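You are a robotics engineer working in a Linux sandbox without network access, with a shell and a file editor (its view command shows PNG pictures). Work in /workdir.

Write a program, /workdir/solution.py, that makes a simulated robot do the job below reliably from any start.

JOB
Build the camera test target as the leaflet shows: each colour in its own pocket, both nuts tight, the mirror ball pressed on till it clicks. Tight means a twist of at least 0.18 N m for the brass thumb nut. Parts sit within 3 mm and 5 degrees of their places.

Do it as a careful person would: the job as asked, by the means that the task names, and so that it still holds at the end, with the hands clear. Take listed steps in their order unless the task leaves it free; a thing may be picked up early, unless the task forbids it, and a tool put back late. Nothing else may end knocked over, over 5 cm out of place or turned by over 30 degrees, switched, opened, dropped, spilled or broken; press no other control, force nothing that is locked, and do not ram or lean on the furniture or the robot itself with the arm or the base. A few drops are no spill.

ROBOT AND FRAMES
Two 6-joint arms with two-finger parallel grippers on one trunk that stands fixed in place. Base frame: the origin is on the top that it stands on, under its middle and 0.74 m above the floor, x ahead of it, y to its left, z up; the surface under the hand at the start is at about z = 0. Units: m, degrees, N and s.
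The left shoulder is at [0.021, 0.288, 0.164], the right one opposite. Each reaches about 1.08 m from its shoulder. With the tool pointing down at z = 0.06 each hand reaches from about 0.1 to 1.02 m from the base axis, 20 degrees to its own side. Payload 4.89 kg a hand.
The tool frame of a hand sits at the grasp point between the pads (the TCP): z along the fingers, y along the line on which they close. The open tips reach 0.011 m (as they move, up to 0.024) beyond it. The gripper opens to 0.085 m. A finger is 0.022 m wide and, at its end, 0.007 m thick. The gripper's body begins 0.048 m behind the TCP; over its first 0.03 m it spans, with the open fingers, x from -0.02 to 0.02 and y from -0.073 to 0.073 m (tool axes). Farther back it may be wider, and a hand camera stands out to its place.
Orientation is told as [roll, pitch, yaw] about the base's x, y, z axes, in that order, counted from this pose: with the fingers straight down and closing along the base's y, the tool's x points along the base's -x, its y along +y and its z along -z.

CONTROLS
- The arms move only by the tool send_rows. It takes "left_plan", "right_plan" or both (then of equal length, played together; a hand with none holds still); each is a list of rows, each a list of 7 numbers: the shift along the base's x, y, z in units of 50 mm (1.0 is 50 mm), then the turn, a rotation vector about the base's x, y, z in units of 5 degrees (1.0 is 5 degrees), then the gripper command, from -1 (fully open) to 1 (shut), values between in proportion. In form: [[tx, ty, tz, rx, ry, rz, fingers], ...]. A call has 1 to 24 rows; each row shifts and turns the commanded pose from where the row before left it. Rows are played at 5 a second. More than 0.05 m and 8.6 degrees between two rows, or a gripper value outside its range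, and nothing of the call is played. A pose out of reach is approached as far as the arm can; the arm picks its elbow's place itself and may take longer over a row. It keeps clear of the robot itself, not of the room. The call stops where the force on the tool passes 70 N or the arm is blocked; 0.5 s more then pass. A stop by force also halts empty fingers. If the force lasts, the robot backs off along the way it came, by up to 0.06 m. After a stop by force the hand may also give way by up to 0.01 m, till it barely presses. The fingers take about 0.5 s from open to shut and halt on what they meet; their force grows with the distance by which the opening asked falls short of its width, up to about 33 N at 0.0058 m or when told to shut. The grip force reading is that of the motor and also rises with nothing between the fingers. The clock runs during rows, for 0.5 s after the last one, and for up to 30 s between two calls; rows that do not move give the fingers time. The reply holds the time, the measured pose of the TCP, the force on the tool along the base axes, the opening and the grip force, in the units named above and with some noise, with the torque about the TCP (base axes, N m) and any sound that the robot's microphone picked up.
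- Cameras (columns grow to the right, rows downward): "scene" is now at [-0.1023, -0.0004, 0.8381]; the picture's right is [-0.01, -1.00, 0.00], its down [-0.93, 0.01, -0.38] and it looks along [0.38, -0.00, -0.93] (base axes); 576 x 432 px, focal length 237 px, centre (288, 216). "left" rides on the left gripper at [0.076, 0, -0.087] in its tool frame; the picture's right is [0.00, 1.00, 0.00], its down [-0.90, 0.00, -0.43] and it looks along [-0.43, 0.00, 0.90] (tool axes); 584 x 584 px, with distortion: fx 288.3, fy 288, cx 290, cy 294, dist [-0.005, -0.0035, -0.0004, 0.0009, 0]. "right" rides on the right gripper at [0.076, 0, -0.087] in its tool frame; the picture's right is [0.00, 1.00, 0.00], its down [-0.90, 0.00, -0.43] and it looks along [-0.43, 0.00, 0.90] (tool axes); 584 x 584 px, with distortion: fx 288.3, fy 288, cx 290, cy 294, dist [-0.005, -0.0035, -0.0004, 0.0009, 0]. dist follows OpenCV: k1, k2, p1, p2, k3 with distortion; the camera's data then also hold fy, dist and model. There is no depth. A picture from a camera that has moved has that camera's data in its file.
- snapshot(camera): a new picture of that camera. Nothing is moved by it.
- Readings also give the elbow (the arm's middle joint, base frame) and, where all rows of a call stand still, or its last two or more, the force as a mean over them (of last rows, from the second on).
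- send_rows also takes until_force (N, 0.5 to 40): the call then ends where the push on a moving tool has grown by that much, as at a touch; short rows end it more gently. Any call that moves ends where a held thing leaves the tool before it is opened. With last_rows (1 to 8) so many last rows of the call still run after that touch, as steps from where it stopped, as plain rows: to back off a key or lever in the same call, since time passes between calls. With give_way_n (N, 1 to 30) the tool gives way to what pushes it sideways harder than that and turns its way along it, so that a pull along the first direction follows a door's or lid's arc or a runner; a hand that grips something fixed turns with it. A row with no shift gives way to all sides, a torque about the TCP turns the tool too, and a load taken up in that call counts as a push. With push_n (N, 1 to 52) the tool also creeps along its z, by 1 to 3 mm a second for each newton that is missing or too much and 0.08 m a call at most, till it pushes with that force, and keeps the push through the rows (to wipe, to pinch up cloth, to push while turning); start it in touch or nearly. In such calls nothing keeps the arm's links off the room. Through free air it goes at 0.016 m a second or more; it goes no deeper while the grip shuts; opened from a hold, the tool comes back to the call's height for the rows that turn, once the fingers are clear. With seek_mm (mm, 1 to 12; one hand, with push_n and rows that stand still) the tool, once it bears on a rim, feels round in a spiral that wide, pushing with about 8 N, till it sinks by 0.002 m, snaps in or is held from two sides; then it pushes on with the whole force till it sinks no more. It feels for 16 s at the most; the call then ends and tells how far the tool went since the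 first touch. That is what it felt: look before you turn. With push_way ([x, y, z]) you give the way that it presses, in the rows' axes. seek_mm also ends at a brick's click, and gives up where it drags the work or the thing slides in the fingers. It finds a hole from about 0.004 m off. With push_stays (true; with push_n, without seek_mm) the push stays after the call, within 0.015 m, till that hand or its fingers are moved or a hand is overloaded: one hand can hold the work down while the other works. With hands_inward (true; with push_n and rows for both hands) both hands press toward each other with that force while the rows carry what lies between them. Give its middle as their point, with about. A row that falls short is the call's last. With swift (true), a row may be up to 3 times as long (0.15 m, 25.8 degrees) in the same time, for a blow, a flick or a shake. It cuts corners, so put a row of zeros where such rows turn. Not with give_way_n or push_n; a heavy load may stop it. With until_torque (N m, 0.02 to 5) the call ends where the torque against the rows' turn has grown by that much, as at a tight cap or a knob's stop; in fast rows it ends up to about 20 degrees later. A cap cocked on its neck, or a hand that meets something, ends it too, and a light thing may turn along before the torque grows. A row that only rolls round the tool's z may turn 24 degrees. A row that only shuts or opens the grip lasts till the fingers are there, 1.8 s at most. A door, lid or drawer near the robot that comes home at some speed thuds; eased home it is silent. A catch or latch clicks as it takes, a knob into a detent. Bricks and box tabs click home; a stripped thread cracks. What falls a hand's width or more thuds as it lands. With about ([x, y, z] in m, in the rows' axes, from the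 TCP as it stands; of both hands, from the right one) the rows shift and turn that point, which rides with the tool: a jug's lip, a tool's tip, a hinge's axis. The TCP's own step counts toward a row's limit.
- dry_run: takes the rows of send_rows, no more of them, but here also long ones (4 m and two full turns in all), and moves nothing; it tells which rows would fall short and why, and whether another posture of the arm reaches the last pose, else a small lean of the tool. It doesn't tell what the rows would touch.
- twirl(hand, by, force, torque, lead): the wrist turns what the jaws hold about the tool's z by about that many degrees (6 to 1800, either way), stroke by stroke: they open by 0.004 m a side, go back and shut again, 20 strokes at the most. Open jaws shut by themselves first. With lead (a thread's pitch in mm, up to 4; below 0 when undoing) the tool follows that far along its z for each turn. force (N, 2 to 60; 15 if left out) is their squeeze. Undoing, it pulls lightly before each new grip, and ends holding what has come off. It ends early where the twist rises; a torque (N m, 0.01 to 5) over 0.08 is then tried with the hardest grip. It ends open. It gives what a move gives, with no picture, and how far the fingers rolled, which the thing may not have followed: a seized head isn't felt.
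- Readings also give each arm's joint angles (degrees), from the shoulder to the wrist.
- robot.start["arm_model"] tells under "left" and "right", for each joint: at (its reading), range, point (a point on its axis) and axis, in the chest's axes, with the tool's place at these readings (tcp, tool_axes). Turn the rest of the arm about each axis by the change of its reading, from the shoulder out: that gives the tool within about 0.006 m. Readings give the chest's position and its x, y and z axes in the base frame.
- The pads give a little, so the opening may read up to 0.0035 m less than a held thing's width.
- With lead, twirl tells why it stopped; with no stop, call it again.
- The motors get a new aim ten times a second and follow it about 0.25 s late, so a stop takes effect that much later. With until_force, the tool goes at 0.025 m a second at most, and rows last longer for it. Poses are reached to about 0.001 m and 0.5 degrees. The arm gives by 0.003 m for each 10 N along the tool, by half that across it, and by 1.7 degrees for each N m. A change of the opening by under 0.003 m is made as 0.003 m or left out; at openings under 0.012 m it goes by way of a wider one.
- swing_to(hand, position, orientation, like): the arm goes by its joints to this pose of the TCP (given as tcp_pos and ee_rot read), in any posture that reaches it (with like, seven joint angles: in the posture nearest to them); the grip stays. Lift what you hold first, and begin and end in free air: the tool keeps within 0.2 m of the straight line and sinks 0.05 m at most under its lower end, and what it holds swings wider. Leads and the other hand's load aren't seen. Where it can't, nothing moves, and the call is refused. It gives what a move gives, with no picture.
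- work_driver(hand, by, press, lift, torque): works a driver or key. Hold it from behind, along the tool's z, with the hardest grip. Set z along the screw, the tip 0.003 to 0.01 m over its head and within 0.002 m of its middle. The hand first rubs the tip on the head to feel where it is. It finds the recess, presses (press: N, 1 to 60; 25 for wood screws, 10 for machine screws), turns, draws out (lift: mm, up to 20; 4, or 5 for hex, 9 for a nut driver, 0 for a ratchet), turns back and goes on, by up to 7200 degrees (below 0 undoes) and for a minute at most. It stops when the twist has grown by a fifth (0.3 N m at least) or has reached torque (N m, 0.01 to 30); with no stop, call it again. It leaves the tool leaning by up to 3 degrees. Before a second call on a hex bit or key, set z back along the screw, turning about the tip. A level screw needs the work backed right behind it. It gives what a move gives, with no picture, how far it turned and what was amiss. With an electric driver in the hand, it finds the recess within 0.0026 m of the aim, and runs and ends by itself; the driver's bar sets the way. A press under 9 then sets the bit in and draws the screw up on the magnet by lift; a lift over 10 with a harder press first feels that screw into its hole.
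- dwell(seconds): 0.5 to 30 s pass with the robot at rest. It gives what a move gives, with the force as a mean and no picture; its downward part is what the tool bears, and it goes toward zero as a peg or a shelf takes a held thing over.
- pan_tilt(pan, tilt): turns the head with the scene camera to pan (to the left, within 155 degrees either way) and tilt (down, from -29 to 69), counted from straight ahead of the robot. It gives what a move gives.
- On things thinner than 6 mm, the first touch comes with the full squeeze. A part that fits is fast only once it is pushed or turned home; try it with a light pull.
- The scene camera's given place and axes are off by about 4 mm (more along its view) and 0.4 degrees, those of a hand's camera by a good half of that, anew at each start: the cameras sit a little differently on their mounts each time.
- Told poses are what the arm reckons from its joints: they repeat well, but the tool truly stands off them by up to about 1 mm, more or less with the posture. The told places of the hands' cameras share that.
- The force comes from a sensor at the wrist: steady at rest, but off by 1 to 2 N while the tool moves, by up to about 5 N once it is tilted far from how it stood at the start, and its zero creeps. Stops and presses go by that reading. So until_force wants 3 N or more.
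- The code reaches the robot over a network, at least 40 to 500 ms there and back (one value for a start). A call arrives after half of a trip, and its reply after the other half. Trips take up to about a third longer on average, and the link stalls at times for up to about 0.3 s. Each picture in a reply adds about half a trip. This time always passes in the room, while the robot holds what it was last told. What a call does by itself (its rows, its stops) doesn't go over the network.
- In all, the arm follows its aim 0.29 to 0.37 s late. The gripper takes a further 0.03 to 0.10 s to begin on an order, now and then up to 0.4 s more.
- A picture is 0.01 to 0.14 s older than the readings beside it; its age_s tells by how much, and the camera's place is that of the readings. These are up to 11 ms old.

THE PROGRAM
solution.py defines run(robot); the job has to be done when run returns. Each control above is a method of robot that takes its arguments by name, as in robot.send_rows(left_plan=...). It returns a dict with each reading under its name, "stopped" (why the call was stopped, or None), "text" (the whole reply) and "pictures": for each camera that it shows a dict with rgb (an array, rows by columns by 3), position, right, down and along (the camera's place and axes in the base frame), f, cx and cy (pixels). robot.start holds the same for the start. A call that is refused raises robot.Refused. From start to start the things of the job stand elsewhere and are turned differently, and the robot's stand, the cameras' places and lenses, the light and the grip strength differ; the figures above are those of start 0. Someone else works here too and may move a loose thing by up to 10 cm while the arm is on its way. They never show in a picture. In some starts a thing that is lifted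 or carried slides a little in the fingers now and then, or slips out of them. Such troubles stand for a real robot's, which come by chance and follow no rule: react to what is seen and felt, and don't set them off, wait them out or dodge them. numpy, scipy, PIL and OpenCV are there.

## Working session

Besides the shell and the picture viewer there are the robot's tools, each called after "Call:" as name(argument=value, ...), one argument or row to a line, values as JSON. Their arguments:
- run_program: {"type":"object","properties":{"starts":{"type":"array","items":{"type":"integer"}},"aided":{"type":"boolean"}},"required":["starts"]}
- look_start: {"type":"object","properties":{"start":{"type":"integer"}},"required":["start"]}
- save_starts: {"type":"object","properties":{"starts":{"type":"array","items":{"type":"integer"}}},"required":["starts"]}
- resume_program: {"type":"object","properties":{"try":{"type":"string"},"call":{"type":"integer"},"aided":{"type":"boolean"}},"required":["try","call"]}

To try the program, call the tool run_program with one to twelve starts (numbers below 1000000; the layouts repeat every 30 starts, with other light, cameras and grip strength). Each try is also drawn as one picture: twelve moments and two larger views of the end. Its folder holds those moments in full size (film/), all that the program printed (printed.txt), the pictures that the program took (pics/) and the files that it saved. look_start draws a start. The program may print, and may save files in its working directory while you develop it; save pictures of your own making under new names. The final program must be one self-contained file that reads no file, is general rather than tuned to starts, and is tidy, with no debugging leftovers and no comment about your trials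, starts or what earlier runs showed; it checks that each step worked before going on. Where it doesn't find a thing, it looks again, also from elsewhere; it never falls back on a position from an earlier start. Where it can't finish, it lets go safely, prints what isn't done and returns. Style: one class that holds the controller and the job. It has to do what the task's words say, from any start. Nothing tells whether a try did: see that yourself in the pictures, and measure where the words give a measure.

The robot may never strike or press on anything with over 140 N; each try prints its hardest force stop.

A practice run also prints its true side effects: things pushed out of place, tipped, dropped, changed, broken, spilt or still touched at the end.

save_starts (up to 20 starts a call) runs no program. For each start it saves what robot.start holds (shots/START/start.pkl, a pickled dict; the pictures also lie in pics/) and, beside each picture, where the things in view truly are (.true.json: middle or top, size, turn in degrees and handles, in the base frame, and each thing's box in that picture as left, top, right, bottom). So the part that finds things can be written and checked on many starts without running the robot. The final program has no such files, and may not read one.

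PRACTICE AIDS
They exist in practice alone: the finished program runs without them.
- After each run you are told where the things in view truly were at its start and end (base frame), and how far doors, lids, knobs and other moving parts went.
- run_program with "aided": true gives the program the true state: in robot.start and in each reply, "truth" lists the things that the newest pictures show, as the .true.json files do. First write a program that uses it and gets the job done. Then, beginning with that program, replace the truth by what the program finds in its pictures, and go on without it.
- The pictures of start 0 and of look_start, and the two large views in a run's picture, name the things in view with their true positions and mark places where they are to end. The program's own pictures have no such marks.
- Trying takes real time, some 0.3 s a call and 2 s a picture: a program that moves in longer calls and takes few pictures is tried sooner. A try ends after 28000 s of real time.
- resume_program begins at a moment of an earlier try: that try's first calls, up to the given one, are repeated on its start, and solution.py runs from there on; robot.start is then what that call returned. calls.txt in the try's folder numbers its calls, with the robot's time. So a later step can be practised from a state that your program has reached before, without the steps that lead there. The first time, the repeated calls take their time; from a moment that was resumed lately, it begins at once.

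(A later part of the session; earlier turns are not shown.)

View /workdir/tmp/a.png

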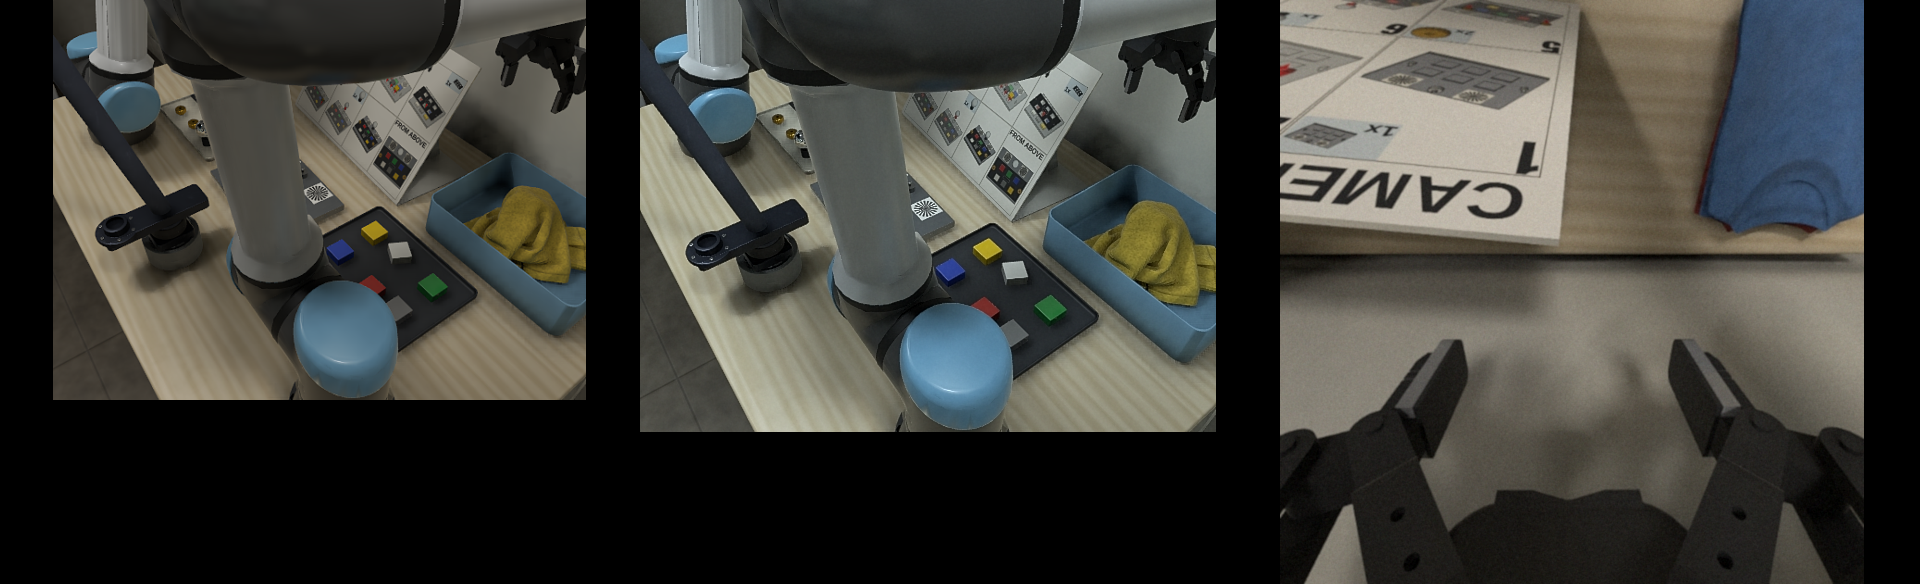

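```bash
cd /workdir; wc -l src/*.py; cat tmp/x_room.py
```

```text
    6 src/build.py
   83 src/dev.py
  232 src/p0_head.py
  121 src/p0b_parts.py
  167 src/p1_motion.py
  216 src/p2_sight.py
  292 src/p3_find.py
  509 src/p4_job.py
 1626 total

def run(robot):
    j = Dev(Tap(robot)); r = robot
    for pan, tilt in ((0, 0), (35, 10), (-35, 10)):
        o = r.pan_tilt(pan=pan, tilt=tilt); p = r.snapshot(camera='scene')['pictures']['scene']
        log({k: v for k, v in p.items() if k != 'rgb'}); cv2.imwrite(f'room{pan}.png', p['rgb'][:, :, ::-1])
    j.reading = r.dwell(seconds=.5)
    for k in range(12):
        s = j.move('left', raised(j.aim['left'], .01), until_force=5); log(j.measured('left'), s, j.reading['left_contact_force'], j.reading['left_torque'])
        if s: break
    j.move('left', raised(j.aim['left'], -.02)); j.move('left', j.aim['left'] + [-.06, 0, 0, 0, 0, 0], until_force=5)
    j.move('left', np.array([.34, .3, .36, 0, 0, 0])); j.move('left', np.array([.36, .3, .45, 0, -70, 0])); j.look('left')
    log(j.V[-1]['pic'])
```

```bash
cd /workdir; cat src/p0_head.py src/p1_motion.py
```

```text
"""Builds the camera test target: six colour blocks, the window mask, two thumb nuts and the mirror ball.

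A hand's pose is [x, y, z, roll, pitch, yaw] in m and degrees. A part's place is a 4 x 4 frame at the
middle of its foot. The base's own x runs along its long side and its y toward the stars.
"""
import itertools
import re
from types import SimpleNamespace

import cv2
import numpy as np
from scipy.optimize import least_squares, linear_sum_assignment
from scipy.spatial.transform import Rotation

SIDE = {"left": 1, "right": -1}
OTHER = {"left": "right", "right": "left"}
FINGERS_DOWN = np.diag([-1.0, 1.0, -1.0])
OPEN = 0.085
YAW_RANGE = {"left": (-165, 95), "right": (-95, 165)}
ARM_AXIS = {"left": (0.06, 0.42), "right": (0.06, -0.42)}
LEAN_RANGE = (-35, 62)
WORK_DEPTH = 0.385  # beyond this x the hand stays high, unless things seen there show that there is room
GIVE = 0.0003  # m for each N along the tool
WRIST = (0, 0, -0.242)
CLEAR_RAY = np.array([-0.096, 0.0, 0.995])

PLATE_TOP = 0.017
POCKETS = {
    "blue block": (0.056, 0.004, 0.010), "green block": (0.0, 0.004, 0.010), "red block": (-0.056, 0.004, 0.010),
    "yellow block": (0.056, -0.052, 0.010), "grey block": (0.0, -0.052, 0.010), "white block": (-0.056, -0.052, 0.010),
}
STUDS = {"first nut": (-0.104, -0.024, 0.038), "second nut": (0.104, -0.024, 0.038)}
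SEATS = {**POCKETS, "mask": (0.0, -0.024, 0.028), **STUDS, "ball": (0.0, 0.066, 0.028)}
COLOURS = {  # red, green and blue, as shares of the star labels' white
    "blue block": (0.23, 0.31, 0.76), "green block": (0.21, 0.64, 0.30), "red block": (0.84, 0.22, 0.20),
    "yellow block": (1.15, 0.97, 0.15), "grey block": (0.58, 0.58, 0.59), "white block": (1.16, 1.16, 1.16),
    **{name: (0.75, 0.56, 0.16) for name in STUDS},
}
PITCH = 0.001
FREE_TURNS = 5.3  # till a nut nearly bears on the mask
MOST_TURNS = 7
TWISTS = (0, 0.09, 0.2, 0.38)  # N m, given to both nuts by turns
TIGHT = 0.24  # N m; enough if the pads slip before the last twist is reached
SHALLOW = 0.002  # how far the fingertips pass the point that they hold, where there is no room for more
NUDGES = [(0, 0), (0, 0), (0.0015, 0), (-0.0015, 0), (0, 0.0015), (0, -0.0015)]
BLOCK_ROUNDING = 0.0017
NUT_RADIUS = 0.0123
BALL_RADIUS = 0.020
BALL_HEIGHT = 0.042
STEM_RADIUS = 0.011


def frame(position=(0, 0, 0), turn=(0, 0, 0)):
    """The frame with this origin and this rotation vector (radians)."""
    result = np.eye(4)
    result[:3, :3] = cv2.Rodrigues(np.array(turn, float))[0]
    result[:3, 3] = position
    return result


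def tool_frame(pose):
    result = frame(pose[:3])
    result[:3, :3] = Rotation.from_euler("xyz", pose[3:], degrees=True).as_matrix() @ FINGERS_DOWN
    return result


def carried(place, points):
    """Points given in the frame `place`, told in the frame that it stands in."""
    return np.asarray(points, float) @ place[:3, :3].T + place[:3, 3]


def inverse(place):
    return np.linalg.inv(place)


def wrap(angle, period=360):
    return (angle + period / 2) % period - period / 2


def heading(place):
    return np.degrees(np.arctan2(place[1, 0], place[0, 0]))


def tilt(place):
    return np.degrees(np.arccos(np.clip(place[2, 2], -1, 1)))


def apart(first, second):
    return np.linalg.norm(first[:2, 3] - second[:2, 3])


def raised(pose, by):
    return pose + [0, 0, by, 0, 0, 0]


def corners(box):
    return np.array(list(itertools.product(*box)))


def gripper_boxes(opening):
    """Boxes in the tool frame round the fingers, their links and the palm, then the body, camera and wrist."""
    half = opening / 2
    tip = fingertip_reach(opening)
    boxes = []
    for side in (-1, 1):
        for thick, inner, outer, back, front in (
                (0.011, half, half + 0.008, tip - 0.038, tip),
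                (0.012, half, half + 0.017, tip - 0.050, tip - 0.021),
                (0.018, half, min(half + 0.032, 0.073), -0.06, tip - 0.040),
                (0.020, min(half, 0.02), 0.066, -0.07, tip - 0.056)):
            boxes.append([(-thick, thick), sorted((side * inner, side * outer)), (back, front)])
    boxes += [[(-0.02, 0.02), (-0.073, 0.073), (-0.078, -0.048)], [(-0.04, 0.04), (-0.05, 0.05), (-0.16, -0.07)],
              [(0.04, 0.10), (-0.03, 0.03), (-0.12, -0.07)], [(-0.06, 0.06), (-0.06, 0.06), (-0.31, -0.16)]]
    return np.array(boxes)


# An outline is an array of edge points, a row each: position, direction along the edge, the side from
# which it shows (zero: from all sides), and 1 for fine detail that only a close fit may use.

def rim(points, outward, shows=0):
    along = np.c_[-outward[:, 1], outward[:, 0], np.zeros(len(points))]
    return np.c_[points, along, shows * outward, np.zeros(len(points))]


def rectangle(middle, width, depth, spacing, shows=0):
    sides = []
    for outward, reach, length in (((1, 0, 0), width, depth), ((-1, 0, 0), width, depth),
                                   ((0, 1, 0), depth, width), ((0, -1, 0), depth, width)):
        along = np.linspace(0.003 - length / 2, length / 2 - 0.003, int(length / spacing))[:, None]
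        points = np.add(middle, np.multiply(outward, reach / 2)) + along * [outward[1], outward[0], 0]
        sides.append(rim(points, np.tile(outward, (len(points), 1)), shows))
    return np.vstack(sides)


def circle(middle, radius, count, shows=0):
    angles = np.arange(count) * 2 * np.pi / count
    outward = np.c_[np.cos(angles), np.sin(angles), np.zeros(count)]
    return rim(np.add(middle, radius * outward), outward, shows)


def star(middle):
    rays = np.vstack([circle(middle, radius, 36) for radius in (0.015, 0.019)])
    rays[:, 3:6] = np.c_[rays[:, 4], -rays[:, 3], rays[:, 5]]
    rays[:, 9] = 1
    return np.vstack([rays, rectangle(middle, 0.046, 0.046, 0.006)])


def placed_outline(place, outline):
    turned = outline[:, :9].reshape(-1, 3, 3) @ place[:3, :3].T
    turned[:, 0] += place[:3, 3]
    return np.c_[turned.reshape(-1, 9), outline[:, 9]]


def mask_outline():
    edges = []
    for level, shows in ((0.004, -1), (0.0, 1)):
        edges.append(rectangle((0, 0, level), 0.232, 0.112, 0.006, shows))
        edges += [rectangle((x, y, level), 0.03, 0.03, 0.006, -shows)
                  for x in (-0.056, 0, 0.056) for y in (-0.028, 0.028)]
    return np.vstack(edges)


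def block_outline(eye, creases=True):
    """The block's rounded edges as seen from `eye`; creases are those between two faces in view."""
    middle, half = np.array([0, 0, 0.009]), np.array([0.018, 0.018, 0.009]) - BLOCK_ROUNDING
    edges = []
    for along, signs in itertools.product(np.eye(3), itertools.product((-1, 1), repeat=2)):
        faces = np.eye(3)[along == 0] * np.array(signs)[:, None]
        axis = middle + half * faces.sum(0)
        seen = faces @ (eye - axis)
        crease = seen.min() > 0
        if seen.max() > 0 and (not crease or (creases and not along[2])):
            outward = faces.sum(0) if crease else np.abs(seen[::-1]) @ faces
            steps = np.arange(-half @ along + 0.0015, half @ along, 0.003)[:, None]
            points = axis + BLOCK_ROUNDING * outward / np.linalg.norm(outward) + steps * along
            edges.append(np.c_[points, np.tile([*along, 0, 0, 0, 0], (len(points), 1))])
    return np.vstack(edges)


def sunk_block_outline(eye):
    outline = block_outline(eye)
    return outline[outline[:, 2] > 0.012]


def cylinder_outline(eye, radius, low, high, rims):
    """The flanks of an upright cylinder as seen from `eye`, and its rims at the given levels."""
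    edges = [circle((0, 0, level), radius, int(3000 * radius), (eye[2] > level) != (level == high)) for level in rims]
    for side in (-1, 1):
        angle = np.arctan2(eye[1], eye[0]) + side * np.arccos(min(radius / np.hypot(*eye[:2]), 1))
        edges.append([[radius * np.cos(angle), radius * np.sin(angle), level, 0, 0, 1, 0, 0, 0, 0]
                      for level in np.arange(low + 0.0015, high - 0.001, 0.0015)])
    return np.vstack(edges)


def nut_outline(eye):
    """The knurled head, the hole and as much of the boss as the head leaves free, as seen from `eye`."""
    boss = cylinder_outline(eye, 0.007, 0, 0.006, (0,))
    if eye[2] > 0.006:
        crossing = boss[:, :2] + (eye[:2] - boss[:, :2]) * (0.006 - boss[:, 2:3]) / (eye[2] - boss[:, 2:3])
        boss = boss[np.linalg.norm(crossing, axis=1) > NUT_RADIUS + 0.001]
    hole = circle((0, 0, 0.016 * (eye[2] > 0.008)), 0.0032, 14)
    return np.vstack([cylinder_outline(eye, NUT_RADIUS, 0.0063, 0.0157, (0.0063, 0.0157)), hole, boss])


def ball_outline(eye):
    """The outlines of sphere and stem as seen from `eye`, as far as neither hides the other."""
    toward = eye - [0, 0, BALL_HEIGHT]
    facing = frame((0, 0, BALL_HEIGHT), Rotation.align_vectors([toward], [[0, 0, 1]])[0].as_rotvec())
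    ratio = BALL_RADIUS / np.linalg.norm(toward)
    sphere = placed_outline(facing, circle((0, 0, BALL_RADIUS * ratio), BALL_RADIUS * np.sqrt(1 - ratio ** 2), 48))
    stem = cylinder_outline(eye, STEM_RADIUS, 0, 0.02, (0,))
    if eye[2] < 0:
        crossings = [sphere[:, :2] + (eye[:2] - sphere[:, :2]) * (level - sphere[:, 2:3]) / (eye[2] - sphere[:, 2:3])
                     for level in (0, 0.007, 0.014, 0.021)]
        return np.vstack([sphere[np.linalg.norm(crossings, axis=2).min(0) > STEM_RADIUS], stem])
    rays = (eye - stem[:, :3]) / np.linalg.norm(eye - stem[:, :3], axis=1, keepdims=True)
    return np.vstack([sphere, stem[np.linalg.norm(np.cross(toward, rays), axis=1) > BALL_RADIUS + 0.0015]])


def lattice(width, depth, levels, spacing):
    xs, ys = (np.linspace(-length / 2, length / 2, int(length / spacing) + 2) for length in (width, depth))
    return corners([xs, ys, levels])


def rings(*sections):
    """Points on circles about the z axis, each given by its level and radius."""
    return np.vstack([circle((0, 0, level), radius, 4 + int(700 * radius))[:, :3] for level, radius in sections])


OUTLINES = {"ball": ball_outline, "nut": nut_outline, "block": block_outline, "sunk block": sunk_block_outline,
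            "held block": lambda eye: block_outline(eye, creases=False)}

class TargetBuilder:
    def __init__(self, robot):
        self.robot = robot
        self.reading = robot.start
        self.aim = {hand: np.r_[robot.start[hand + "_tcp_pos"], robot.start[hand + "_ee_rot"]] for hand in SIDE}
        self.opening = {hand: OPEN for hand in SIDE}
        self.mount = {hand: inverse(tool_frame(self.aim[hand])) @ self.camera_frame(robot.start["pictures"][hand])
                      for hand in SIDE}
        self.correction = {hand: np.eye(4) for hand in SIDE}
        self.calibrated = set()
        self.seated = set()
        self.mask_on_base = None
        self.white = {}
        self.base = None
        self.places = {}
        self.homes = {}
        self.rear = WORK_DEPTH
        self.working = None
        self.held = None
        self.turns = {name: 0 for name in STUDS}
        self.unloaded = 0
        self.clicked = False
        self.tried = []
        self.snags = []
        self.chance = np.random.default_rng(0)

    # ---------------------------------------------------------------- moving

    def measured(self, hand):
        pose = np.r_[self.reading[hand + "_tcp_pos"], self.reading[hand + "_ee_rot"]]
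        pose[3:] = self.aim[hand][3:] + wrap(pose[3:] - self.aim[hand][3:])
        return pose

    def gap(self, hand):
        return self.reading[hand + "_finger_gap"]

    def load(self, hand):
        return -self.reading[hand + "_contact_force"][2]

    def path(self, hand, goals, step, turn):
        """Poses from the commanded one through the goals, at most `step` m and `turn` degrees apart."""
        poses = [self.aim[hand]]
        for goal in goals:
            start, change = poses[-1], goal - poses[-1]
            count = int(np.ceil(max(np.linalg.norm(change[:3]) / step, np.abs(change[3:]).sum() / turn, 1)))
            poses += [start + change * k / count for k in range(1, count + 1)]
        return np.array(poses)

    def rows(self, hand, poses):
        turns = Rotation.from_euler("xyz", poses[:, 3:], degrees=True)
        turns = (turns[1:] * turns[:-1].inv()).as_rotvec(degrees=True)
        fingers = np.full(len(turns), 1 - 2 * self.opening[hand] / OPEN)
        return np.c_[np.diff(poses[:, :3], axis=0) / 0.05, turns / 5, fingers].tolist()

    def move(self, hand, *goals, opening=None, step=0.045, turn=8.0, rest=0, **options):
        """Leads the hand through the goals; returns why it stopped short, or None."""
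        if opening is not None:
            self.opening[hand] = opening
        goals = list(goals or [self.aim[hand]])
        poses = self.path(hand, goals + goals[-1:] * rest, step, turn)
        for first in range(0, len(poses) - 1, 24):
            part = poses[first:first + 25]
            self.reading = self.robot.send_rows(**{hand + "_plan": self.rows(hand, part)}, **options)
            self.aim[hand] = part[-1]
            self.clicked |= re.search("heard.*(snap|click)", self.reading["text"]) is not None
            stopped = self.reading["stopped"] or ("out of reach" if "out of reach" in self.reading["text"] else None)
            if stopped:
                self.aim[hand] = self.measured(hand)
                return stopped
        error = self.measured(hand) - self.aim[hand]
        self.aim[hand] = self.aim[hand] + 0.35 * error
        return None

    def reachable(self, hand, *goals):
        paths = (self.path(hand, goals, 0.03 * 1.2 ** k, 6 * 1.2 ** k) for k in itertools.count())
        poses = next(poses for poses in paths if len(poses) <= 25)
        return "every row is in reach" in self.robot.dry_run(**{hand + "_plan": self.rows(hand, poses)})["text"]

    def view_pose(self, hand, point, angles, distance):
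        """The pose from which the hand's camera has the point in the part of its picture that is free of fingers."""
        axes = tool_frame(np.r_[0, 0, 0, angles])[:3, :3]
        return np.r_[point - axes @ (self.mount[hand][:3, 3] + distance * CLEAR_RAY), angles]

    def seat(self, name):
        """The part's place on the base; that of a nut sinks as it is turned."""
        x, y, z = SEATS[name]
        return self.base @ frame((x, y, z - PITCH * min(self.turns.get(name, 0), MOST_TURNS)))

    def known_places(self):
        return {**self.places, **{name: self.seat(name) for name in self.seated}}

    def obstacles(self, but=None):
        """Points on the base and on the parts, as far as they are known."""
        clouds = [np.empty((0, 3))]
        if self.base is not None:
            fixed = [lattice(0.236, 0.18, (PLATE_TOP - 0.003,), 0.014)]
            for name, collar in (*((nut, 0.006) for nut in STUDS), ("ball", 0.011)):
                fixed.append(rings((0.027, collar), (0.034, 0.003), (0.041, 0.003)) + [*SEATS[name][:2], 0])
            clouds.append(carried(self.base, np.vstack(fixed)))
        clouds += [carried(place, PARTS[kind_of(name)].body)
                   for name, place in self.known_places().items() if name != but]
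        return np.vstack(clouds)

    def rear_risk(self, pose, opening):
        """How far (mm) the hand or its load reaches into the room that the leaflet and the tub may take up."""
        points = np.vstack([corners(box) for box in gripper_boxes(opening)])
        if self.held is not None:
            points = np.vstack([points, carried(self.held.place, PARTS[self.held.kind].body[::5])])
        x, y, z = carried(tool_frame(pose), points).T
        leaflet = np.minimum.reduce([x - self.rear - 0.5 * z, 0.29 - z, 0.34 - np.abs(y)])
        tub = np.minimum.reduce([x - max(self.rear, WORK_DEPTH + 0.015), 0.10 - z, -0.16 - y])
        return 1000 * max(leaflet.max(), tub.max(), 0)

    def crowding(self, pose, opening, cloud):
        """How much (mm) the hand lacks of a safe distance from the points on its way down to the pose."""
        boxes = gripper_boxes(opening)
        points = np.vstack([carried(inverse(tool_frame(raised(pose, up))), cloud) for up in (0, 0.012, 0.03)])
        points = points[(points[:, 2] < 0.03) & (np.abs(points[:, :2]).max(1) < 0.11), None]
        outside = np.maximum(boxes[:, :, 0] - points, points - boxes[:, :, 1])
        distance = np.linalg.norm(np.maximum(outside, 0), axis=2) + np.minimum(outside.max(2), 0)
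        return 1000 * max(0.005 - distance.min(initial=1), 0)

    def strain(self, hand, pose):
        """How much (mm) the wrist lacks of the distance that it needs from the arm's own foot."""
        wrist = carried(tool_frame(pose), WRIST)
        return 1000 * max(0.265 - np.linalg.norm(wrist[:2] - ARM_AXIS[hand]), 0)

    def route(self, hand, goal, level):
        """Waypoints up to the level, across and down to the goal; by a bend toward the robot if that is safer."""
        start = self.aim[hand]
        high = max(level, start[2], goal[2])
        first, last = raised(start, high - start[2]), raised(goal, high - goal[2])
        routes = [[first, last, goal]]
        for x, up in ((0.28, 0.0), (0.22, 0.0), (0.28, 0.06), (0.34, 0.0)):
            middle = np.r_[x, np.clip((start[1] + goal[1]) / 2, -0.2, 0.2), high + up]
            routes.append([first, np.r_[middle, start[3:]], np.r_[middle, 0, 0, (start[5] + goal[5]) / 2],
                           np.r_[middle, goal[3:]], last, goal])
        risks = [round(max(self.rear_risk(pose, self.opening[hand]) for pose in self.path(hand, way, 0.05, 15)) / 5)
                 for way in routes]
        for k in np.argsort(risks, kind="stable"):
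            if self.reachable(hand, *routes[k]):
                return routes[k]
        return None

    def travel(self, hand, goal, level=0.14, opening=None):
        """Brings the hand to rest at the goal, with the other one out of the way."""
        self.work_with(hand)
        way = self.route(hand, goal, level)
        if way is None:
            raise RuntimeError("no way there is in reach")
        poses = self.path(hand, way, 0.045, 8)
        stopped = self.move(hand, *way, opening=opening, rest=3)
        if stopped:
            if "reach" in stopped:
                passed = np.linalg.norm((poses - self.aim[hand]) * [1, 1, 1, 0.005, 0.005, 0.005], axis=1).argmin()
                self.move(hand, *poses[passed::-1])
            raise RuntimeError(f"the hand stopped on its way ({stopped})")

    def park(self, hand):
        goal = np.array([0.34, 0.56 * SIDE[hand], 0.37, 0, 0, 0])
        self.move(hand, *(self.route(hand, goal, 0.37) or [raised(self.aim[hand], 0.1), goal]))

    def work_with(self, hand):
        if self.working not in (None, hand):
            self.park(self.working)
        self.working = hand
```

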